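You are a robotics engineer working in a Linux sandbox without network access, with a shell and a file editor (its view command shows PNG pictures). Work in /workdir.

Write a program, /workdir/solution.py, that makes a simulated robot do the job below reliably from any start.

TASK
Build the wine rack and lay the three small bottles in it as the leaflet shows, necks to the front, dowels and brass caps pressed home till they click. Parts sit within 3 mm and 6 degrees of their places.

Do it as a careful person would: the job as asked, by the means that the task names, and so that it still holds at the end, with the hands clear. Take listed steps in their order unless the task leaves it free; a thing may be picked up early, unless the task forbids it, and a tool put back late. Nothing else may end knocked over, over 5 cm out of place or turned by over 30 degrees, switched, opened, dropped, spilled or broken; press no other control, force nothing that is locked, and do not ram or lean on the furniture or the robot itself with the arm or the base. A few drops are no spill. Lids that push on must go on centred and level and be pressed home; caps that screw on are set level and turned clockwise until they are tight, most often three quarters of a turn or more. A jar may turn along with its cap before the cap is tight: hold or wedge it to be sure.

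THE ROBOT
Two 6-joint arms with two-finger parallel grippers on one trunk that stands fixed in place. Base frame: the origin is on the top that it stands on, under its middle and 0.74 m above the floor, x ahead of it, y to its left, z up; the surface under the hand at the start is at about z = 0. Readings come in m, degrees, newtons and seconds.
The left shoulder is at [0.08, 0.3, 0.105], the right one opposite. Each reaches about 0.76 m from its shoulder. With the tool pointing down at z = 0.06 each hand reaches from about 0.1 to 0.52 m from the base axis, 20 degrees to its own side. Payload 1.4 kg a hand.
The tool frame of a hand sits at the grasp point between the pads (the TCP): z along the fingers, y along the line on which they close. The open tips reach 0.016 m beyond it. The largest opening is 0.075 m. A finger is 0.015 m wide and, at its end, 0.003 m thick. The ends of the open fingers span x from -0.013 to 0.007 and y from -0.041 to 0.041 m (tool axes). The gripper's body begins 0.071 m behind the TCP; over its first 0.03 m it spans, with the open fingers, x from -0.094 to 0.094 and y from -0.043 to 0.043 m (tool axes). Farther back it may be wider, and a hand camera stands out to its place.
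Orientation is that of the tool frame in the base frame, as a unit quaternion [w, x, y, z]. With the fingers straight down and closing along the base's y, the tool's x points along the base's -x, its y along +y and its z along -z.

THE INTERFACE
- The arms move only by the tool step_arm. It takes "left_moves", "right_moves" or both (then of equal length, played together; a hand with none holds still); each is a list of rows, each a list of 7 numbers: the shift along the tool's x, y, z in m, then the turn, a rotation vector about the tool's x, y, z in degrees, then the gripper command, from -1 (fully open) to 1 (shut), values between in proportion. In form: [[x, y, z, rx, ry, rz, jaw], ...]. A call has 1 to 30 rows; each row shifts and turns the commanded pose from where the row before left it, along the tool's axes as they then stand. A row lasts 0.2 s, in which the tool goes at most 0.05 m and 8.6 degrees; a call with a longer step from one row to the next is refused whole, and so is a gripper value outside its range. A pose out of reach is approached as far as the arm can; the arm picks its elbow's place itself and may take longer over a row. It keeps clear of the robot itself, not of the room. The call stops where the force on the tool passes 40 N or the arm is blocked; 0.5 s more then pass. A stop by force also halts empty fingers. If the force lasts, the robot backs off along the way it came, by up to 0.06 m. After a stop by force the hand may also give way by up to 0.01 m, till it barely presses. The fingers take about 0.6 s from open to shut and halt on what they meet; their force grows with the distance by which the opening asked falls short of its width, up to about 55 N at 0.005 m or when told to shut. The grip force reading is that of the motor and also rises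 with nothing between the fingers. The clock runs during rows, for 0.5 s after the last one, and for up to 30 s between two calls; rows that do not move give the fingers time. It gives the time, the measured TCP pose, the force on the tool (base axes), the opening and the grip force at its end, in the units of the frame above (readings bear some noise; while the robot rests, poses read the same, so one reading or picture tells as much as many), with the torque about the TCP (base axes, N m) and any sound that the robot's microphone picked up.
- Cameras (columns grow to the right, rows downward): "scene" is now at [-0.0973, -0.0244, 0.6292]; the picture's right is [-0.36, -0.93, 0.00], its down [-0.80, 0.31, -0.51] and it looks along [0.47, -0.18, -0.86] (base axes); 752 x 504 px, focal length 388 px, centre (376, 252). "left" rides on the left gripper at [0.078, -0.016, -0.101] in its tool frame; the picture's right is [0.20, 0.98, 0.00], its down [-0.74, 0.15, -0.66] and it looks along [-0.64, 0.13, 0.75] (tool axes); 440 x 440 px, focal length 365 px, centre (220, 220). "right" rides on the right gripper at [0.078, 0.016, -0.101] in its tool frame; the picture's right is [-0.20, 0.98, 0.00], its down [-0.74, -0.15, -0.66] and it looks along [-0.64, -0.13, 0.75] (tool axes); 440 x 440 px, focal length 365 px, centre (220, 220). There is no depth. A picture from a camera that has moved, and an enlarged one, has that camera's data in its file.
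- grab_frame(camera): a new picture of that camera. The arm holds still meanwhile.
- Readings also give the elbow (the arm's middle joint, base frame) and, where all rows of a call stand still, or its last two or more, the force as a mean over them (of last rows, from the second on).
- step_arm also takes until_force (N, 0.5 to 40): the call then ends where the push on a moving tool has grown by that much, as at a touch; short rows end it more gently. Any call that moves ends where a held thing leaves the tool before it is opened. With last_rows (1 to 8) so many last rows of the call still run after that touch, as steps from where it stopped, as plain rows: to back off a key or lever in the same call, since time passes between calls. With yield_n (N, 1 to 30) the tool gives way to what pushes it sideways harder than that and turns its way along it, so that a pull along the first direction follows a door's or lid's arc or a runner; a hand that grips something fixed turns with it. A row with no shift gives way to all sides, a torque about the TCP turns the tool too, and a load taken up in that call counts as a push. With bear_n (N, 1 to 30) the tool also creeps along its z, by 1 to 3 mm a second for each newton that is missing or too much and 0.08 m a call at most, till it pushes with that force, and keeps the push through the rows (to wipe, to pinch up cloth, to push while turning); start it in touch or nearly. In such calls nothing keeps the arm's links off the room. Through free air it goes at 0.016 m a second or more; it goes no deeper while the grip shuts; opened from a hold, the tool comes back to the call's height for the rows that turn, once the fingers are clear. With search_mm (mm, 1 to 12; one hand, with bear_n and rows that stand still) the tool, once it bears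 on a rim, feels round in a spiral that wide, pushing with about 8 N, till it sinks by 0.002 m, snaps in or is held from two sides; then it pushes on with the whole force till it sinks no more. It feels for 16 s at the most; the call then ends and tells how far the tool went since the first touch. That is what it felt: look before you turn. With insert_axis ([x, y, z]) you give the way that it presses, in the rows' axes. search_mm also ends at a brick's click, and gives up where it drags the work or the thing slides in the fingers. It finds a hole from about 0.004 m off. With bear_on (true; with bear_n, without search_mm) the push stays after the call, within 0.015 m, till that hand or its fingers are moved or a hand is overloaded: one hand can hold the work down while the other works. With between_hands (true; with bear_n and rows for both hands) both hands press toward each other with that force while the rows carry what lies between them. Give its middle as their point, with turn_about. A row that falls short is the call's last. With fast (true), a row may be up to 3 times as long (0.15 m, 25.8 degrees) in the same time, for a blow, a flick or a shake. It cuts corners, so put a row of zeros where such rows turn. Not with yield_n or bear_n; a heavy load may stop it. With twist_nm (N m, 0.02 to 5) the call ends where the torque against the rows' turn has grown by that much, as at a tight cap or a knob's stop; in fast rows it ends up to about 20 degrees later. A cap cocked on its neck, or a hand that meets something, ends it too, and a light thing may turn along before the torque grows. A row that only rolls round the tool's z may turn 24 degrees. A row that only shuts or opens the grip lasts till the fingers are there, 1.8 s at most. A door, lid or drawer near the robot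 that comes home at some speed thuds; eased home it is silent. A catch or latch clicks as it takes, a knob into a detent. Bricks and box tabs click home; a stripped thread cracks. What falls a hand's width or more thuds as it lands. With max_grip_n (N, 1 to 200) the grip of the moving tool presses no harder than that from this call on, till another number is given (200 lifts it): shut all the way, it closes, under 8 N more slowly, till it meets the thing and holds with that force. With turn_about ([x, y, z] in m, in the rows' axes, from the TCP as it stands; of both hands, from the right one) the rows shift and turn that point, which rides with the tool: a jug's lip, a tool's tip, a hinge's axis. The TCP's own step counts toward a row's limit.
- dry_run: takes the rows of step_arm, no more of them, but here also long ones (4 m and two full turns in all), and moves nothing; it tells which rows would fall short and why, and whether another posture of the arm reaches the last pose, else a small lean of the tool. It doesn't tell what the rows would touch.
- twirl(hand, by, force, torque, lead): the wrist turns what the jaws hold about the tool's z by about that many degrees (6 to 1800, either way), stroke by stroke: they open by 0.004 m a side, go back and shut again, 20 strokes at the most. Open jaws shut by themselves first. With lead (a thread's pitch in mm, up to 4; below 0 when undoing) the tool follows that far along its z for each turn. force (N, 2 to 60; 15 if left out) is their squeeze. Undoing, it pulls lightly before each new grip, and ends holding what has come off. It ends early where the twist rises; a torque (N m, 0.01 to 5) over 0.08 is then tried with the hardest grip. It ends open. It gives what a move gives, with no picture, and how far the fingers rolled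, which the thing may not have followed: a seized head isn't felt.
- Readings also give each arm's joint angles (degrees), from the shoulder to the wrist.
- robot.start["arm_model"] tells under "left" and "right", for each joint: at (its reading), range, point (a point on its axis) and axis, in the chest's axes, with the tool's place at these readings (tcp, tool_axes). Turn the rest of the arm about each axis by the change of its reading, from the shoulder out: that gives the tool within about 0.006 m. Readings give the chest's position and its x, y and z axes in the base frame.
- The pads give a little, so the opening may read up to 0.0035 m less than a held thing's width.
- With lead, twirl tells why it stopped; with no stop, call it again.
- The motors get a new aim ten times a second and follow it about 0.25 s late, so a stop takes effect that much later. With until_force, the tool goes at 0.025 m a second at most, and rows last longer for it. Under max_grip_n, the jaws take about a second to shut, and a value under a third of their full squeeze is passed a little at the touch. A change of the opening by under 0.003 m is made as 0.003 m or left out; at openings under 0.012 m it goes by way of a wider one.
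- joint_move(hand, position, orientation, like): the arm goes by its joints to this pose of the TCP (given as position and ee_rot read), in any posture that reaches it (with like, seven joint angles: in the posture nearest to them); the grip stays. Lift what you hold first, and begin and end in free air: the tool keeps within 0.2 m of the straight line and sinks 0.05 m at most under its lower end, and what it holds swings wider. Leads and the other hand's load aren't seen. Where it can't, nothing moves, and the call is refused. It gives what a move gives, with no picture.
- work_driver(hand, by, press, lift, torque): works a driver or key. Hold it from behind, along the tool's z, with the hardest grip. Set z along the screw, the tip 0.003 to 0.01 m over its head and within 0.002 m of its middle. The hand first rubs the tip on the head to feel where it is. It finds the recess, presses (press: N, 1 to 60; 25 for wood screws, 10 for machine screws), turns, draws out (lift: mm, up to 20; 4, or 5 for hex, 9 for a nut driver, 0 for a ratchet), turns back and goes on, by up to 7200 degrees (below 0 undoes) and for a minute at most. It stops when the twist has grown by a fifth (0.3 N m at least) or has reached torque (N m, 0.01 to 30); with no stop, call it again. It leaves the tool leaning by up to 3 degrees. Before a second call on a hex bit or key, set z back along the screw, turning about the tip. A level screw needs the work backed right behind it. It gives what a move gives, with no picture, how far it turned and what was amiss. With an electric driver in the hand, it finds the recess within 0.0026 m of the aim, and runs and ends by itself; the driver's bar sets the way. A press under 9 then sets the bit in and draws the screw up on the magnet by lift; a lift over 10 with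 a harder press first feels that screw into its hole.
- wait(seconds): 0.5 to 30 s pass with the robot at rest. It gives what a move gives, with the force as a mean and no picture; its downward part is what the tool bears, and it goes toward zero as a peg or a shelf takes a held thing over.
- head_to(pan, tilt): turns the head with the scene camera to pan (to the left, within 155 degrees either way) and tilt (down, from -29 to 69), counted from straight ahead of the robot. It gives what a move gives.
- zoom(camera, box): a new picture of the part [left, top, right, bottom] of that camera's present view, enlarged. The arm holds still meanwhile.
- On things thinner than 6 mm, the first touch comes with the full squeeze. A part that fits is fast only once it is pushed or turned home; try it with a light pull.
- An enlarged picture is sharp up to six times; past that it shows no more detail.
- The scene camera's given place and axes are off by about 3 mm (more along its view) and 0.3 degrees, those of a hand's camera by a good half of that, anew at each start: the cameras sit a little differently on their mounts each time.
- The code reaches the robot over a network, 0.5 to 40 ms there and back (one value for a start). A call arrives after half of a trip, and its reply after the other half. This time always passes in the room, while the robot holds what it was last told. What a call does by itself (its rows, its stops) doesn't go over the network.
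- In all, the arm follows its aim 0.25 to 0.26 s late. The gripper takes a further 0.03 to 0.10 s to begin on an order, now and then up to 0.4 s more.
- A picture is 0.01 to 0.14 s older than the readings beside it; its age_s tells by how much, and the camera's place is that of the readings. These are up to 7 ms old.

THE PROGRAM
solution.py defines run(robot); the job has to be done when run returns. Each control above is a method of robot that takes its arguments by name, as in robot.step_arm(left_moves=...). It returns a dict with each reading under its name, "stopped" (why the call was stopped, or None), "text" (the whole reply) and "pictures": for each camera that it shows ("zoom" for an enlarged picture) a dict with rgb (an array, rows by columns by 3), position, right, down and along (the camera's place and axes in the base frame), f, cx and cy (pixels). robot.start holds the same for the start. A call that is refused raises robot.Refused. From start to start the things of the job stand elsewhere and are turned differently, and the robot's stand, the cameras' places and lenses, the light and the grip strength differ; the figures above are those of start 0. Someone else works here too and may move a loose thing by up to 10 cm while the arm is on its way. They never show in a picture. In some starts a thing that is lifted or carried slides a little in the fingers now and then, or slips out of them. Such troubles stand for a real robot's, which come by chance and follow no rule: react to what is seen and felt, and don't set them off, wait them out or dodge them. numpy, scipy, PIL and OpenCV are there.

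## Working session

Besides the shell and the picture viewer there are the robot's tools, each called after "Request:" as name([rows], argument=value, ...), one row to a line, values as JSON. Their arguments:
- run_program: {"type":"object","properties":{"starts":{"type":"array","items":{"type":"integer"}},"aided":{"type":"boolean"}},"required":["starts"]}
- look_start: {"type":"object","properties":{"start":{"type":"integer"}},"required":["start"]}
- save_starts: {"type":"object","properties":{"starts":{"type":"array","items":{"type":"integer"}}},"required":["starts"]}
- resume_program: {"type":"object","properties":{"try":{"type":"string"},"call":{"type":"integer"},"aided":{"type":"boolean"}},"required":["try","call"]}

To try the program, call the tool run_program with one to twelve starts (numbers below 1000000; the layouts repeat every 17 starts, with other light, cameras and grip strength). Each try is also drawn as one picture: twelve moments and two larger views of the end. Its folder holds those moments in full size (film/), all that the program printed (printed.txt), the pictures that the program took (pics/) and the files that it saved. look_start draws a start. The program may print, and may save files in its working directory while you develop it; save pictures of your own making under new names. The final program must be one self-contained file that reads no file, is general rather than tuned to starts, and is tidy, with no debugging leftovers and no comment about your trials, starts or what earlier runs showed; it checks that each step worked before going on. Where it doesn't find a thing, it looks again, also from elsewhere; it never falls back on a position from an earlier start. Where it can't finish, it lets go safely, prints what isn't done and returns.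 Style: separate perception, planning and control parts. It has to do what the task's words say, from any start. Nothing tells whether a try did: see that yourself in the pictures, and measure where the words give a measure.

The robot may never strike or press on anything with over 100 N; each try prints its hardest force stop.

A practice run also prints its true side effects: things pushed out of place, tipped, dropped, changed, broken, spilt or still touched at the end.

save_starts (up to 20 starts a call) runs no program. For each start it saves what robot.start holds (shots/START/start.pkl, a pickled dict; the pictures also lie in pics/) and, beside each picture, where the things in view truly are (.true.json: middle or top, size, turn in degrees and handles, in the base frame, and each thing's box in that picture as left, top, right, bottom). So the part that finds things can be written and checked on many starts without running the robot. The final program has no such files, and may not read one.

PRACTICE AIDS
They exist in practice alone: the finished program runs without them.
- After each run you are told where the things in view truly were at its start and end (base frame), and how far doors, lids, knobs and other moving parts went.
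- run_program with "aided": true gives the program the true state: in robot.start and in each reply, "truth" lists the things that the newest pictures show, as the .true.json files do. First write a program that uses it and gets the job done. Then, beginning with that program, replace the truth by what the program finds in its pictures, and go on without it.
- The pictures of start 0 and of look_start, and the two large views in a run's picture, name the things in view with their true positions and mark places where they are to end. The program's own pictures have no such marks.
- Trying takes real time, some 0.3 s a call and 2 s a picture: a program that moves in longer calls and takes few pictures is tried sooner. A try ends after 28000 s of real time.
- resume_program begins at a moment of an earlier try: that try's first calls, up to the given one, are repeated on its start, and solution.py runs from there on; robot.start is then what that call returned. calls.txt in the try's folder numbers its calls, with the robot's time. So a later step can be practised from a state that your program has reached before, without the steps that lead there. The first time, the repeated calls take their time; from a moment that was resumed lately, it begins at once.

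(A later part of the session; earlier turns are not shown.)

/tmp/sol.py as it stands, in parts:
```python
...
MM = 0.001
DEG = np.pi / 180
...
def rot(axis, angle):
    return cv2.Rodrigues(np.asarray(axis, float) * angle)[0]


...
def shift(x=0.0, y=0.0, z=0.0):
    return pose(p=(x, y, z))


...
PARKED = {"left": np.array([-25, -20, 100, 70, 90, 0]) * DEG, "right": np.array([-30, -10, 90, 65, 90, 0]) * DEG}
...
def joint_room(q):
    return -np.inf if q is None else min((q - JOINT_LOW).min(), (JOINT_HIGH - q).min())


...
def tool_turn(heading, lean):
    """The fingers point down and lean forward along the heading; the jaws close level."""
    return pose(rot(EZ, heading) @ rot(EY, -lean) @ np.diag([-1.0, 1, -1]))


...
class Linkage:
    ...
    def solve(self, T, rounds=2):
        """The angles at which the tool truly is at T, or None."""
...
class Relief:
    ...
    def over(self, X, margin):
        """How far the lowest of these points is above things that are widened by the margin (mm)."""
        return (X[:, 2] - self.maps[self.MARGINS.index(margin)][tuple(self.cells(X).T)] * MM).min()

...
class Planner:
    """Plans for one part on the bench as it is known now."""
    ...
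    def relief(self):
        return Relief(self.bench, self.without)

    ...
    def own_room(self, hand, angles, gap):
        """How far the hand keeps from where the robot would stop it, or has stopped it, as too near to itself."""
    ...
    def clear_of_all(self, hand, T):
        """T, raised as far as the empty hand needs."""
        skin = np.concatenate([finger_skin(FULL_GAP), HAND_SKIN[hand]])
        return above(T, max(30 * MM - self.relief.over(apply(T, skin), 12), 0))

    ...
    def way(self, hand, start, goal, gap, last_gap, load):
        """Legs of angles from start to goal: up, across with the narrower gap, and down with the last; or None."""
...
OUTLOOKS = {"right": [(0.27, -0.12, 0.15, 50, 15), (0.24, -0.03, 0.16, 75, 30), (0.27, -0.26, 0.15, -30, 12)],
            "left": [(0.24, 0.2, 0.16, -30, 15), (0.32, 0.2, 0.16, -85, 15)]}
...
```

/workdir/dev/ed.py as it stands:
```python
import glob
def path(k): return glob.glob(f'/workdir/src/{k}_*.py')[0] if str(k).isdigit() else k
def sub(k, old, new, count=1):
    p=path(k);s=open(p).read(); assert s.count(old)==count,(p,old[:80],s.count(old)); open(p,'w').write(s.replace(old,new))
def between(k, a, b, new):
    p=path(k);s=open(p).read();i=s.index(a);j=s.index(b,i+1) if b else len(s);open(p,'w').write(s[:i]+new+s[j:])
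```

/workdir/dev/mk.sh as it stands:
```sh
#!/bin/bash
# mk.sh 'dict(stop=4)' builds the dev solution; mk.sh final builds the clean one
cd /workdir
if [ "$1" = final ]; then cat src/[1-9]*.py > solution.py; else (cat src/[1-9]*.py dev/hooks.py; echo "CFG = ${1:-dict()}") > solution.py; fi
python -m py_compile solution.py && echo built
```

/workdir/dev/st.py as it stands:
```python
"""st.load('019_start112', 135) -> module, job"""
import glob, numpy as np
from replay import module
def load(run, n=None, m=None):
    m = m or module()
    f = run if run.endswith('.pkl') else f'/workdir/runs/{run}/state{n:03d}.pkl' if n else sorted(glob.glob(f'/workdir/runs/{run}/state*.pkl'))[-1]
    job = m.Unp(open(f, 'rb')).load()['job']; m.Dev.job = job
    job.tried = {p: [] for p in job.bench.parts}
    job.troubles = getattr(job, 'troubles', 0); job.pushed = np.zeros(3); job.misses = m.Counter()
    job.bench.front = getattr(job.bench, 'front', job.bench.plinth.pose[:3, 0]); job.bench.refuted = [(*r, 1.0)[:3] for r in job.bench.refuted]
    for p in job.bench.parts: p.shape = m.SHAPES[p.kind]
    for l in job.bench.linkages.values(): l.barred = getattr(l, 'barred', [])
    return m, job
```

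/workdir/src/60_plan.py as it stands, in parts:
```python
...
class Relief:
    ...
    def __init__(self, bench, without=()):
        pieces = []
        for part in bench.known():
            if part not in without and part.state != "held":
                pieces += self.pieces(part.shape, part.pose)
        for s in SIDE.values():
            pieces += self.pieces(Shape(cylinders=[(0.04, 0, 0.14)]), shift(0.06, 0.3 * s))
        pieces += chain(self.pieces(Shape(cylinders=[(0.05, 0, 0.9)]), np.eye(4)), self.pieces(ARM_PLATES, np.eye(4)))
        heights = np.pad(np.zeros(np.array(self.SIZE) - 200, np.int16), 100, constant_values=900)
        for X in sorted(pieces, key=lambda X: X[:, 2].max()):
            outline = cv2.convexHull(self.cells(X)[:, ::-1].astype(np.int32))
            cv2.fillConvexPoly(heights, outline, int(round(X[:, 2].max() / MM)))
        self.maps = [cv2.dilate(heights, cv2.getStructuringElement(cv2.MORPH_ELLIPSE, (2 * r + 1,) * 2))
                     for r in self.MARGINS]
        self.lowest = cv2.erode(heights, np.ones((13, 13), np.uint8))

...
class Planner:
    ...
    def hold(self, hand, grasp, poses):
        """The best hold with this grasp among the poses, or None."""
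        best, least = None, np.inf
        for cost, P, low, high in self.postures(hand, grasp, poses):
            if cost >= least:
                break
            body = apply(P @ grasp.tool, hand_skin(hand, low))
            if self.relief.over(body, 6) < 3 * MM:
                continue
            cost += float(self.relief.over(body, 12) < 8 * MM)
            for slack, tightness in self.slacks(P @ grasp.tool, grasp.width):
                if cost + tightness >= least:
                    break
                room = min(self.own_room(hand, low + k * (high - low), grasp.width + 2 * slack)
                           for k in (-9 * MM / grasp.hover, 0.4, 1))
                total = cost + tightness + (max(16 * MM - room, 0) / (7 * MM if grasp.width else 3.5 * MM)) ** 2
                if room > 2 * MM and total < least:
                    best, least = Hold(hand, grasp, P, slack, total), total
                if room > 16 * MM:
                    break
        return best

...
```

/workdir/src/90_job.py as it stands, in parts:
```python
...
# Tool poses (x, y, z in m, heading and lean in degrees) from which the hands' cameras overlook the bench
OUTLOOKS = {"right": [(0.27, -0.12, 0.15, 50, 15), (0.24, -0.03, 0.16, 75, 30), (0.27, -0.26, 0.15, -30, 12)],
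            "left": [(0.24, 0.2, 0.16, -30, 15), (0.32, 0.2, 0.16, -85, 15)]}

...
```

View /workdir/pics/m1.png

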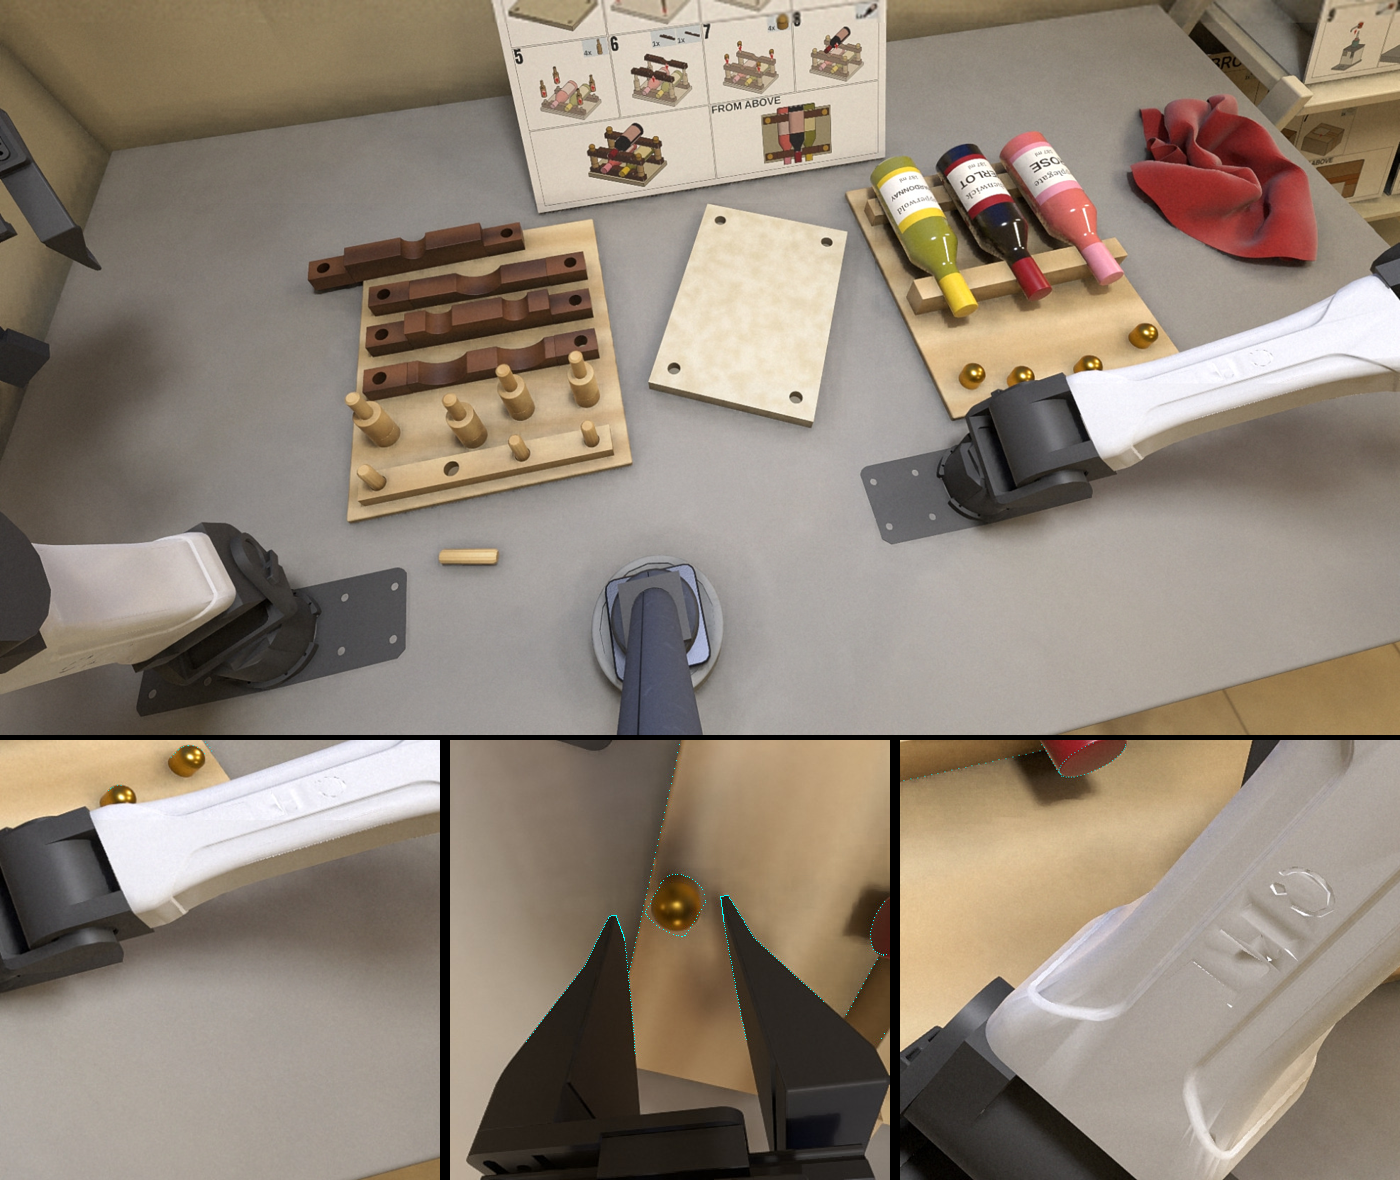

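```bash
cd /workdir/dev; cat > w2.py <<'E'
import numpy as np
from st import load
m, job = load('034_start556', 1)
m, job = load('034_start556', 35, m)
pl = m.Planner(job.bench); DEG = m.DEG
print('parked', np.degrees(m.PARKED['right']), np.degrees(m.ASIDE))
for r in (0.165, 0.19, 0.21):
  for z in (0.12, 0.14, 0.16):
    for lean in (-25, -15, -5):
        az = -58; p = np.array([0.06, -0.3, z]) + r * m.rot(m.EZ, az * DEG) @ m.EX
        T = pl.clear_of_all('right', m.shift(*p) @ m.tool_turn(az * DEG, lean * DEG))
        a = job.bench.linkages['right'].solve(T, 0)
        C = T @ m.shift(.078, .016, -.101)
        along = T[:3, :3] @ np.array([-.64, -.13, .75]); right = T[:3, :3] @ np.array([-.2, .98, 0]); down = np.cross(along, right)
        def px(X): d = np.array(X) - C[:3, 3]; return (220 + 365 * np.array([d @ right, d @ down]) / (d @ along)).round().astype(int)
        print(r, z, lean, T[:3, 3].round(3), np.degrees(a).round(), 'jr %.0f' % np.degrees(m.joint_room(a)), 'room %.0f' % (1e3 * pl.own_room('right', a, .075)), *[px((x, y, .02)) for x, y in ((.138, -.448), (.141, -.379), (.06, -.45), (.1, -.55), (.154, -.335))])
E
python w2.py; sed -n 1,242p ../src/70_arm.py
```

```text
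parked [-30. -10.  90.  65.  90.   0.] [[-95.   0.  80.  60.  90.   0.]
 [-95.  50.  30.  70.  90.   0.]]
0.165 0.12 -25 [ 0.1 -0.4  0.1] [-57.   9. 107.  91.  91.   0.] jr -3 room 29 [215 170] [264  59] [ 95 125] [111 284] [320 -16]
0.165 0.12 -15 [ 0.1 -0.4  0.1] [-57.  -0. 111.  86.  91.   0.] jr 2 room 29 [209 142] [260  23] [81 96] [109 254] [323 -65]
0.165 0.12 -5 [ 0.1 -0.4  0.1] [-56.  -9. 116.  80.  91.   0.] jr 8 room 28 [203 113] [256 -17] [65 66] [106 225] [ 328 -122]
0.165 0.14 -25 [ 0.1 -0.4  0.1] [-57.   8. 103.  96.  91.   0.] jr -8 room 28 [218 165] [263  64] [107 124] [121 272] [314  -4]
0.165 0.14 -15 [ 0.1 -0.4  0.1] [-57.  -0. 107.  90.  91.   0.] jr -2 room 31 [211 134] [258  24] [94 92] [118 241] [315 -55]
0.165 0.14 -5 [ 0.1 -0.4  0.1] [-56.  -9. 111.  84.  91.   0.] jr 4 room 31 [204 102] [253 -20] [77 58] [113 209] [ 318 -115]
0.165 0.16 -25 [ 0.1 -0.4  0.2] [-57.   8.  98. 100.  91.   0.] jr -12 room 27 [220 162] [262  67] [118 123] [129 262] [309   5]
0.165 0.16 -15 [ 0.1 -0.4  0.2] [-57.  -0. 102.  95.  91.   0.] jr -7 room 31 [214 128] [257  25] [105  88] [125 228] [309 -47]
0.165 0.16 -5 [ 0.1 -0.4  0.2] [-56.  -9. 106.  89.  91.   0.] jr -1 room 33 [206  92] [251 -22] [88 51] [119 195] [ 310 -109]
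0.19 0.12 -25 [ 0.2 -0.5  0.1] [-57.  14. 100.  92.  91.   0.] jr -4 room 37 [207 129] [257  10] [84 82] [101 251] [315 -70]
0.19 0.12 -15 [ 0.2 -0.5  0.1] [-57.   5. 105.  86.  91.   0.] jr 2 room 40 [200 100] [252 -34] [65 50] [ 98 224] [ 318 -133]
0.19 0.12 -5 [ 0.2 -0.5  0.1] [-57.  -4. 111.  79.  91.   0.] jr 9 room 41 [192  69] [248 -84] [42 15] [ 92 196] [ 326 -210]
0.19 0.14 -25 [ 0.2 -0.5  0.1] [-57.  13.  96.  97.  91.   0.] jr -9 room 35 [211 128] [257  19] [97 85] [112 241] [309 -53]
0.19 0.14 -15 [ 0.2 -0.5  0.1] [-57.   5. 101.  90.  91.   0.] jr -2 room 40 [203  95] [251 -27] [80 49] [107 211] [ 311 -116]
0.19 0.14 -5 [ 0.2 -0.5  0.1] [-57.  -4. 106.  84.  91.   0.] jr 4 room 42 [195  60] [246 -80] [57 10] [100 181] [ 315 -193]
0.19 0.16 -25 [ 0.2 -0.5  0.2] [-57.  13.  92. 101.  91.   0.] jr -13 room 31 [214 127] [256  27] [109  87] [121 233] [304 -39]
0.19 0.16 -15 [ 0.2 -0.5  0.2] [-57.   5.  96.  95.  91.   0.] jr -7 room 38 [206  91] [251 -22] [92 48] [116 200] [ 305 -102]
0.19 0.16 -5 [ 0.2 -0.5  0.2] [-56.  -3. 101.  88.  91.   0.] jr -0 room 43 [197  53] [244 -78] [70  6] [107 168] [ 307 -179]
0.21 0.12 -25 [ 0.2 -0.5  0.1] [-57.  18.  95.  94.  91.   0.] jr -6 room 43 [200  95] [251 -31] [74 46] [ 93 223] [ 310 -117]
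0.21 0.12 -15 [ 0.2 -0.5  0.1] [-57.  10. 100.  86.  91.   0.] jr 2 room 48 [192  62] [246 -84] [51  9] [ 87 197] [ 315 -194]
0.21 0.12 -5 [ 0.2 -0.5  0.1] [-57.   1. 107.  79.  91.   0.] jr 9 room 51 [183  28] [ 240 -147] [ 22 -33] [ 79 170] [ 324 -295]
0.21 0.14 -25 [ 0.2 -0.5  0.1] [-57.  18.  91.  98.  91.   0.] jr -10 room 38 [205  96] [251 -18] [89 52] [105 215] [305 -95]
0.21 0.14 -15 [ 0.2 -0.5  0.1] [-57.   9.  96.  91.  91.   0.] jr -3 room 46 [196  60] [245 -72] [67 11] [ 98 186] [ 307 -170]
0.21 0.14 -5 [ 0.2 -0.5  0.1] [-57.   1. 102.  84.  91.   0.] jr 4 room 51 [186  22] [ 239 -137] [ 40 -34] [ 89 156] [ 313 -267]
0.21 0.16 -25 [ 0.2 -0.5  0.2] [-57.  18.  86. 102.  91.   0.] jr -14 room 33 [208  97] [251  -7] [101  56] [115 208] [300 -77]
0.21 0.16 -15 [ 0.2 -0.5  0.2] [-57.  10.  91.  95.  91.   0.] jr -7 room 43 [200  59] [245 -63] [81 13] [107 177] [ 301 -150]
0.21 0.16 -5 [ 0.2 -0.5  0.2] [-57.   1.  97.  88.  91.   0.] jr -0 room 50 [189  17] [ 238 -129] [ 55 -35] [ 97 144] [ 304 -245]
# ======================================================================================
# Control: one arm, with its joints' friction and play made up for
# ======================================================================================

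class Missed(Exception):
    """A step did not go as it should have."""


def eased(count):
    """Shares of a way for count rows, gentle at both ends."""
    speed = np.minimum(np.minimum(np.arange(count) + 0.6, np.arange(count)[::-1] + 0.4), 2.6)
    return np.cumsum(speed) / speed.sum()


def jaw_for(gap):
    return float(np.clip(1 - 2 * gap / FULL_GAP, -1, 1))


class Arm:
    """Moves one arm through link angles; the command leads each joint by what its friction and play take."""
    STIFFNESS = np.array([80, 80, 80, 10, 10, 10])
    PLAY = np.array([0.2, 0.04, 0.04, 0.06, 0.1, 0.1]) * DEG
    STRAIN = np.array([1, 1, 1, 1.5, 1.5, 1.5]) * DEG
    SLACK = np.array([0.08, 0.08, 0.08, 0.12, 0.12, 0.15]) * DEG

    def __init__(self, robot, hand, linkage):
        self.robot, self.hand, self.linkage = robot, hand, linkage
        self.jaw, self.squeeze, self.clicked = -1.0, 200, False
        self.load, self.width, self.weight = None, 0.0, 0.0
        self.bias, self.way = np.zeros(6), np.zeros(6)
        self.stiction = np.array([0.47, 0.55, 0.55, 0.5, 0.62, 0.7]) * DEG
        self.read(robot.start)
        self.command, self.anchored = self.motors.copy(), False

    @property
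    def angles(self):
        return self.linkage.angles

    @property
    def tool(self):
        return self.linkage.pose

    @property
    def parked(self):
        return np.abs(self.angles - PARKED[self.hand]).max() < 5 * DEG

    def read(self, reply, before=None):
        w, *xyz = reply[self.hand + "_ee_rot"]
        self.gap, self.motors = reply[self.hand + "_finger_gap"], np.delete(reply[self.hand + "_joint angles"], 2) * DEG
        self.clicked |= any(line.startswith("heard") and ("snap" in line or "click" in line)
                            for line in reply["text"].splitlines())
        self.sense(pose(Rotation.from_quat([*xyz, w]).as_matrix(), reply[self.hand + "_position"]), before)

    def sense(self, reading, before=None):
        """Takes the joints from a reading of the tool's pose; within their play the links stay where they were."""
        angles = inverse(self.hand, reading)
        self.reading, self.motors = reading, self.motors if angles is None else angles
        before = next(a for a in (before, self.angles, self.motors) if a is not None)
        self.linkage.update(np.clip(before, self.motors - self.PLAY, self.motors + self.PLAY), self.gap)

    def effects(self, points, angles):
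        """How points that ride with the tool (three rows each) and then its turn follow the joints."""
        T, joints, axes = forward(self.hand, angles)
        return np.concatenate([np.cross(axes, p - joints).T for p in apply(T, points)] + [axes.T])

    def give(self, point, wrench, angles):
        """How far the commands must lead the joints for a force at a point of the tool and a torque (room axes)."""
        return self.effects([point], angles).T @ wrench / self.STIFFNESS

    def lags(self, angles):
        """How far the commands lead the motors to carry the load, and how much farther to move them."""
        droop = self.give(np.zeros(3), self.weight * np.eye(6)[2], angles)
        borne = np.abs(weight_torques(self.hand, angles) / self.STIFFNESS - droop)
        return self.bias + droop, self.stiction + 0.12 * borne

    def anchor(self):
        """Sets the robot's own commanded pose, which the rows build on, to the one kept here."""
        T = forward(self.hand, self.command)[0]
        *xyz, w = Rotation.from_matrix(T[:3, :3]).as_quat()
        try:
            self.read(self.robot.joint_move(hand=self.hand, position=T[:3, 3].tolist(), orientation=[w, *xyz],
                                            like=np.insert(self.command / DEG, 2, 0).tolist()))
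            self.anchored = True
        except self.robot.Refused:
            self.anchored = False

    def send(self, commands, jaws=None, before=None):
        """Plays joint commands as rows."""
        if not self.anchored:
            self.anchor()
        rows, last = [], self.command
        for command, jaw in zip(commands, np.broadcast_to(self.jaw if jaws is None else jaws, len(commands))):
            command = np.clip(command, JOINT_LOW - DEG, JOINT_HIGH + DEG)
            for count in range(1, 200):
                poses = [forward(self.hand, last + (command - last) * k / count)[0] for k in range(count + 1)]
                steps = np.array([untwist(inv(A) @ B) for A, B in zip(poses, poses[1:])])
                if norm(steps[:, :3]).max() < 0.049 and norm(steps[:, 3:]).max() < 8.5 * DEG:
                    break
            rows += [([*step[:3], *step[3:] / DEG, float(jaw)], last + (command - last) * (k + 1) / count)
                     for k, step in enumerate(steps)]
            last = command
        for first in range(0, len(rows), 30):
            batch = rows[first:first + 30]
            reply = self.robot.step_arm(**{self.hand + "_moves": [row for row, _ in batch]}, max_grip_n=self.squeeze)
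            self.command, self.jaw = batch[-1][1], batch[-1][0][6]
            self.read(reply, before)
            if reply["stopped"] or "out of reach" in reply["text"]:
                self.command, self.anchored = self.motors + self.lags(self.angles)[0], False
                self.way = np.zeros(6)
                self.linkage.barred += [self.reading] * ("would meet" in reply["text"])
                raise Missed(reply["stopped"] or "the arm fell short")

    def lead(self, path):
        """The commands that take the links along a path of angles; a joint that creeps on keeps its lead."""
        commands, command, links = [], self.command.copy(), self.angles.copy()
        span, (droop, friction) = np.abs(np.array(path) - links).max(0), self.lags(links)
        taut = (span < 4 * DEG) & (self.way * (command - self.motors - droop) > friction - 0.5 * DEG)
        for target in path:
            error, (droop, friction) = target - links, self.lags(target)
            onward = error * self.way > 0
            moving = (np.abs(error) > self.SLACK) | onward
            self.way = np.where(moving, np.sign(error), self.way)
            fresh = target + droop + self.way * (friction + self.PLAY - 0.08 * DEG * (span < 0.8 * DEG))
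            command = np.where(onward & taut, command + error, np.where(moving, fresh, command))
            links = np.where(moving, target, links)
            commands.append(command)
        return commands

    def follow(self, path, free=True):
        """Follows a path of link angles; in free air the joints that moved show their lag."""
        start, motors, commands = self.angles, self.motors, self.lead(path)
        self.send(commands + commands[-1:], before=path[-5] if len(path) > 5 else start)
        if free:
            droop, friction = self.lags(self.angles)
            if np.abs(self.command - self.motors - droop - self.way * friction).max() > 1.2 * DEG:
                self.send(commands[-1:], before=self.angles)
            surplus = self.command - self.motors - droop - self.way * friction
            late = path[-1] - path[len(path) // 2 - 1]
            moved = (np.abs(self.motors - motors) > 0.5 * DEG) & (np.abs(late) > 0.3 * DEG)
            self.bias += 0.2 * moved * np.clip(surplus, -0.6 * DEG, 0.6 * DEG)
            self.stiction += 0.08 * moved * self.way * np.clip(surplus, -0.4 * DEG, 0.4 * DEG)

    def sweep(self, legs):
        """Goes along legs, each a list of link angles, straight in the joints and slowing between the legs."""
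        path = [self.angles]
        for leg in filter(None, legs):
            corners = np.array([path[-1], *leg])
            fine = [np.linspace(a, b, 4, endpoint=False) for a, b in zip(corners, corners[1:])]
            fine = np.concatenate([*fine, corners[-1:]])
            way = [forward(self.hand, angles)[0] for angles in fine]
            steps = np.array([untwist(inv(A) @ B) for A, B in zip(way, way[1:])])
            rows = np.r_[0, np.cumsum(np.maximum(norm(steps[:, :3]) / 0.04, norm(steps[:, 3:]) / (7 * DEG)) + 1e-6)]
            shares = eased(int(rows[-1] + min(rows[-1] + 1, 3)))
            path += list(np.transpose([np.interp(shares * rows[-1], rows, joint) for joint in fine.T]))
        if path[1:]:
            self.follow(path[1:])

    def reach(self, T):
        angles = self.linkage.solve(T)
        if joint_room(angles) < -1.5 * DEG:
            raise Missed("a pose is out of reach")
        return angles

    def straight(self, T, speed):
        """The link angles, row by row, of a straight way to the tool pose T."""
        start = self.tool
        step = untwist(inv(start) @ T)
        length = max(norm(step[:3]), 0.15 * norm(step[3:]), 0.35 * np.abs(self.reach(T) - self.angles)[:3].max())
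        rows = length / (0.2 * speed)
        return [self.reach(blend(start, T, k)) for k in eased(int(rows + min(rows + 1, 2)))]

    def glide(self, T, speed=0.06, free=True):
        self.follow(self.straight(T, speed), free)

    def arrive(self, T, within, free=True):
        """Glides to T and makes up for what is then missing, ever less strictly, unless something holds it back."""
        for attempt in range(6):
            error = untwist(inv(self.tool) @ T)
            if max(norm(error[:3]), 0.05 * norm(error[3:])) < within + 0.3 * MM * attempt:
                break
            droop, friction = self.lags(self.angles)
            if attempt and (np.abs(self.command - self.motors - droop) > friction + self.STRAIN).any():
                break
            self.glide(T, free=free and not attempt)

    def aim(self, T, points, within, landing=True, tries=5):
        """Trims the joints, the wrist's above all, till the points are right above their places at T.

        For a landing they are to be where the shoulder alone would lower them to these; gives its turn for that.
        """
        for attempt in range(tries + 1):
            error, G = self.reach(T) - self.angles, self.effects(points, self.angles)
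            heights = np.zeros(len(G), bool)
            heights[2:-3:3] = True
            down = G[:, 1] / G[heights, 1].mean() if landing else heights
            across = G - np.outer(down, G[heights].mean(0))
            across *= np.r_[np.tile([1, 1, 0.5], len(points)), [0.02] * 3][:, None]
            left = (across @ error).reshape(-1, 3)
            off = norm(left[:-1]).max()
            if off < within and norm(left[-1]) < 0.02 * 2 * DEG or attempt == tries:
                return (G[heights] @ error).mean() / G[heights, 1].mean(), off
            effort = np.array([0.2, 10, 0.35, 0.02, 0.02, 0.005]) * np.where(error * self.way < 0, 1.5, 1)
            change = np.linalg.lstsq(np.r_[across, np.diag(effort)], np.r_[left.ravel(), np.zeros(6)], rcond=None)[0]
            change[np.abs(change) < self.SLACK] = 0
            if change.any():
                self.follow([self.angles + change])

    def land(self, drop, depth):
        """Lowers the tool by this turn of the shoulder, then goes straight on by that depth."""
        touch = self.angles + drop * np.eye(6)[1]
        deep = self.reach(shift(z=-depth) @ self.linkage.at(touch))
        extra = np.eye(6)[1] * 0.3 * DEG
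        path = [*np.linspace(self.angles, touch + extra, 4)[1:], *np.linspace(touch + extra, deep + extra, 4)]
        self.follow(path, free=False)

    def push(self, T, point, force, rows=4):
        """Heads for T and presses down through a point of the tool, as the joints' springs need it."""
        give, (droop, friction) = self.give(point, -force * np.eye(6)[2], self.angles), self.lags(self.angles)
        goal = self.reach(T) + droop + give + friction * np.eye(6)[1]
        self.way = np.zeros(6)
        self.send([*np.linspace(self.command, goal, rows + 1)[1:], goal])

    def haul(self, T, point, wrench, speed):
        """Goes straight to T against a drag that takes this force through a point of the tool and this torque."""
        path = self.straight(T, speed)
        commands = [command + self.give(point, wrench, angles) for command, angles in zip(self.lead(path), path)]
        self.way = np.zeros(6)
        self.send([*np.linspace(self.command, commands[0], 4)[1:], *commands[1:], commands[-1]])

    def relax(self):
        """Stops pushing on anything."""
        still, self.way = self.motors + self.lags(self.angles)[0], np.zeros(6)
        self.send([(self.command + still) / 2, still])

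    def open(self, gap):
        self.send([self.command] * 3, jaw_for(gap))

    def close(self, force):
        self.squeeze = force
        self.send([self.command] * 3, 1.0)
```

```bash
cd /workdir/dev; sed -i 's/for r in (0.165, 0.19, 0.21)/for r in (0.135, 0.15)/; s/for z in (0.12, 0.14, 0.16)/for z in (0.115, 0.125)/; s/for lean in (-25, -15, -5)/for lean in (-15, -10, -5)/; s/T\[:3, 3\].round(3)/(T[:3, 3]*1e3).round()/' w2.py; python w2.py
```

```text
parked [-30. -10.  90.  65.  90.   0.] [[-95.   0.  80.  60.  90.   0.]
 [-95.  50.  30.  70.  90.   0.]]
0.135 0.115 -15 [ 132. -414.  115.] [-57.  -6. 118.  85.  91.   0.] jr 3 room 15 [218 191] [268  83] [ 96 148] [120 293] [329   6]
0.135 0.115 -10 [ 132. -414.  115.] [-56. -11. 120.  83.  91.   0.] jr 5 room 13 [216 177] [267  68] [ 91 135] [120 276] [330 -14]
0.135 0.115 -5 [ 132. -414.  115.] [-56. -16. 122.  80.  91.   1.] jr 8 room 11 [213 163] [265  52] [ 85 122] [119 261] [332 -35]
0.135 0.125 -15 [ 132. -414.  125.] [-56.  -7. 116.  87.  91.   0.] jr 1 room 17 [219 185] [267  81] [102 144] [124 284] [325   7]
0.135 0.125 -10 [ 132. -414.  125.] [-56. -11. 118.  85.  91.   0.] jr 3 room 15 [217 170] [265  65] [ 96 130] [124 268] [326 -14]
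0.135 0.125 -5 [ 132. -414.  125.] [-56. -16. 120.  83.  91.   1.] jr 5 room 14 [214 156] [263  48] [ 90 116] [122 252] [327 -36]
0.15 0.115 -15 [ 139. -427.  115.] [-57.  -3. 115.  85.  91.   0.] jr 3 room 22 [213 168] [264  54] [ 87 124] [114 276] [327 -30]
0.15 0.115 -10 [ 139. -427.  115.] [-56.  -8. 117.  82.  91.   0.] jr 6 room 21 [211 154] [263  37] [ 81 110] [113 261] [329 -53]
0.15 0.115 -5 [ 139. -427.  115.] [-56. -12. 119.  79.  91.   0.] jr 9 room 19 [208 141] [261  19] [73 97] [112 245] [331 -77]
0.15 0.125 -15 [ 139. -427.  125.] [-57.  -3. 113.  87.  91.   0.] jr 1 room 23 [215 163] [263  53] [ 93 120] [118 268] [323 -26]
0.15 0.125 -10 [ 139. -427.  125.] [-56.  -8. 115.  84.  91.   0.] jr 4 room 22 [212 149] [261  35] [ 87 106] [117 252] [324 -50]
0.15 0.125 -5 [ 139. -427.  125.] [-56. -12. 117.  82.  91.   0.] jr 6 room 21 [209 134] [259  17] [79 91] [115 237] [326 -76]
```

```bash
cd /workdir/dev; python - <<'E'
from ed import *
sub(90, '''OUTLOOKS = {"right": [(0.27, -0.12, 0.15, 50, 15), (0.24, -0.03, 0.16, 75, 30), (0.27, -0.26, 0.15, -30, 12)],
''', '''OUTLOOKS = {"right": [(0.27, -0.12, 0.15, 50, 15), (0.24, -0.03, 0.16, 75, 30), (0.27, -0.26, 0.15, -30, 12),
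                      (0.14, -0.425, 0.115, -58, -8)],
''')
sub(60, "np.ones((13, 13), np.uint8)", "np.ones((17, 17), np.uint8)")
sub(60, "if self.relief.over(body, 6) < 3 * MM:", 'if self.relief.over(body, 6) < (1 if self.part.state == "held" else 3) * MM:')
E
cat > w3.py <<'E'
import numpy as np, glob, sys
from st import load
m = None
for run in sorted(glob.glob('/workdir/runs/03[34]_start*')):
    states = sorted(glob.glob(run + '/state*.pkl'))
    out = []
    for f in (states[1], states[len(states) // 2], states[-1]):
        m, job = load(f, m=m); DEG = m.DEG
        pl = m.Planner(job.bench); link = job.bench.linkages['right']
        A = []
        for *p, h, l in m.OUTLOOKS['right'][-2:]:
            T = pl.clear_of_all('right', m.shift(*p) @ m.tool_turn(h * DEG, l * DEG)); A.append(link.solve(T))
        w = [pl.way('right', a, b, .075, .075, np.zeros((0, 3))) for a, b in ((A[0], A[1]), (A[1], m.PARKED['right']))]
        out.append('z %.0f jr %.0f room %.0f %s' % (T[2, 3] * 1e3, np.degrees(m.joint_room(A[1])), 1e3 * pl.own_room('right', A[1], .075), [x and [len(l) for l in x] for x in w]))
    print(run[-3:], *out, sep=' | ')
E
python w3.py | cut -c1-200
```

```text
505 | z 115 jr 7 room 18 [[0, 1, 0], [0, 1, 0]] | z 115 jr 7 room 18 [[0, 1, 0], [0, 1, 0]] | z 115 jr 7 room 18 [[0, 1, 0], [0, 1, 0]]
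506 | z 115 jr 10 room 24 [[0, 1, 0], [0, 1, 0]] | z 115 jr 10 room 23 [[0, 1, 0], [0, 1, 0]] | z 115 jr 10 room 23 [[0, 1, 0], [0, 1, 0]]
507 | z 115 jr 6 room 20 [[0, 1, 0], [0, 1, 0]] | z 115 jr 6 room 20 [[0, 1, 0], [0, 1, 0]] | z 115 jr 6 room 20 [[0, 1, 0], [0, 1, 0]]
508 | z 115 jr 7 room 21 [[0, 1, 0], [0, 1, 0]] | z 115 jr 7 room 21 [[0, 1, 0], [0, 1, 0]] | z 115 jr 7 room 20 [[0, 1, 0], [0, 1, 0]]
509 | z 115 jr 6 room 23 [[0, 1, 0], [0, 1, 0]] | z 115 jr 6 room 23 [[0, 1, 0], [0, 1, 0]] | z 115 jr 6 room 22 [[0, 1, 0], [0, 1, 0]]
510 | z 115 jr 6 room 22 [[0, 1, 0], [0, 1, 0]] | z 115 jr 6 room 21 [[0, 1, 0], [0, 1, 0]] | z 115 jr 6 room 21 [[0, 1, 0], [0, 1, 0]]
511 | z 115 jr 9 room 18 [[0, 1, 0], [0, 1, 0]] | z 115 jr 9 room 18 [[0, 1, 0], [0, 1, 0]] | z 115 jr 9 room 18 [[0, 1, 0], [0, 1, 0]]
512 | z 115 jr 4 room 27 [[0, 1, 0], [0, 1, 0]] | z 115 jr 4 room 28 [[0, 1, 0], [0, 1, 0]] | z 115 jr 4 room 28 [[0, 1, 0], [0, 1, 0]]
513 | z 115 jr 5 room 28 [[0, 1, 0], [0, 1, 0]] | z 115 jr 5 room 29 [[0, 1, 0], [0, 1, 0]] | z 115 jr 5 room 29 [[0, 1, 0], [0, 1, 0]]
514 | z 115 jr 9 room 18 [[0, 1, 0], [0, 1, 0]] | z 115 jr 9 room 17 [[0, 1, 0], [0, 1, 0]] | z 115 jr 9 room 17 [[0, 1, 0], [0, 1, 0]]
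523 | z 115 jr 9 room 20 [[0, 1, 0], [0, 1, 0]] | z 115 jr 9 room 19 [[0, 1, 0], [0, 1, 0]] | z 115 jr 9 room 19 [[0, 1, 0], [0, 1, 0]]
540 | z 115 jr 9 room 22 [[0, 1, 0], [0, 1, 0]] | z 115 jr 9 room 21 [[0, 1, 0], [0, 1, 0]] | z 115 jr 9 room 20 [[0, 1, 0], [0, 1, 0]]
549 | z 115 jr 10 room 16 [[0, 1, 0], [0, 1, 0]] | z 115 jr 10 room 15 [[0, 1, 0], [0, 1, 0]] | z 115 jr 10 room 15 [[0, 1, 0], [0, 1, 0]]
550 | z 115 jr 12 room 24 [[0, 1, 0], [0, 1, 0]] | z 115 jr 12 room 22 [[0, 1, 0], [0, 1, 0]] | z 115 jr 12 room 22 [[0, 1, 0], [0, 1, 0]]
551 | z 115 jr 6 room 24 [[0, 1, 0], [0, 1, 0]] | z 115 jr 6 room 24 [[0, 1, 0], [0, 1, 0]] | z 115 jr 6 room 24 [[1, 1, 0], [0, 1, 0]]
552 | z 115 jr 9 room 29 [[0, 1, 0], [0, 1, 0]] | z 115 jr 8 room 28 [[0, 1, 0], [0, 1, 0]] | z 115 jr 8 room 28 [[0, 1, 0], [0, 1, 0]]
553 | z 115 jr 3 room 17 [[0, 1, 0], [0, 1, 0]] | z 115 jr 3 room 16 [[0, 1, 0], [0, 1, 0]] | z 115 jr 3 room 17 [[0, 1, 0], [0, 1, 0]]
554 | z 115 jr 6 room 23 [[0, 1, 0], [0, 1, 0]] | z 115 jr 6 room 23 [[0, 1, 0], [0, 1, 0]] | z 115 jr 6 room 23 [[0, 1, 0], [0, 1, 0]]
555 | z 115 jr 8 room 19 [[0, 1, 0], [0, 1, 0]] | z 115 jr 8 room 19 [[0, 1, 0], [0, 1, 0]] | z 115 jr 8 room 19 [[0, 1, 0], [0, 1, 0]]
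556 | z 115 jr 7 room 20 [[0, 1, 0], [0, 1, 0]] | z 115 jr 7 room 20 [[0, 1, 0], [0, 1, 0]] | z 115 jr 7 room 20 [[0, 1, 0], [0, 1, 0]]
558 | z 115 jr 7 room 27 [[0, 1, 0], [0, 1, 0]] | z 115 jr 6 room 26 [[0, 1, 0], [0, 1, 0]] | z 115 jr 6 room 26 [[0, 1, 0], [0, 1, 0]]
559 | z 115 jr 7 room 21 [[0, 1, 0], [0, 1, 0]] | z 115 jr 7 room 21 [[0, 1, 0], [0, 1, 0]] | z 115 jr 7 room 21 [[0, 1, 0], [0, 1, 0]]
560 | z 115 jr 6 room 21 [[0, 1, 0], [0, 1, 0]] | z 115 jr 6 room 21 [[0, 1, 0], [0, 1, 0]] | z 115 jr 6 room 21 [[0, 1, 0], [0, 1, 0]]
561 | z 115 jr 6 room 22 [[0, 1, 0], [0, 1, 0]] | z 115 jr 6 room 21 [[0, 1, 0], [0, 1, 0]] | z 115 jr 6 room 21 [[0, 1, 0], [0, 1, 0]]
```

```bash
cd /workdir; dev/mk.sh 'dict()'; awk 'length>120' src/*.py; df -h /workdir | tail -1; du -sh runs
```

```text
built
/dev/vda        252G   17G   66G  20% /
14G	runs
```

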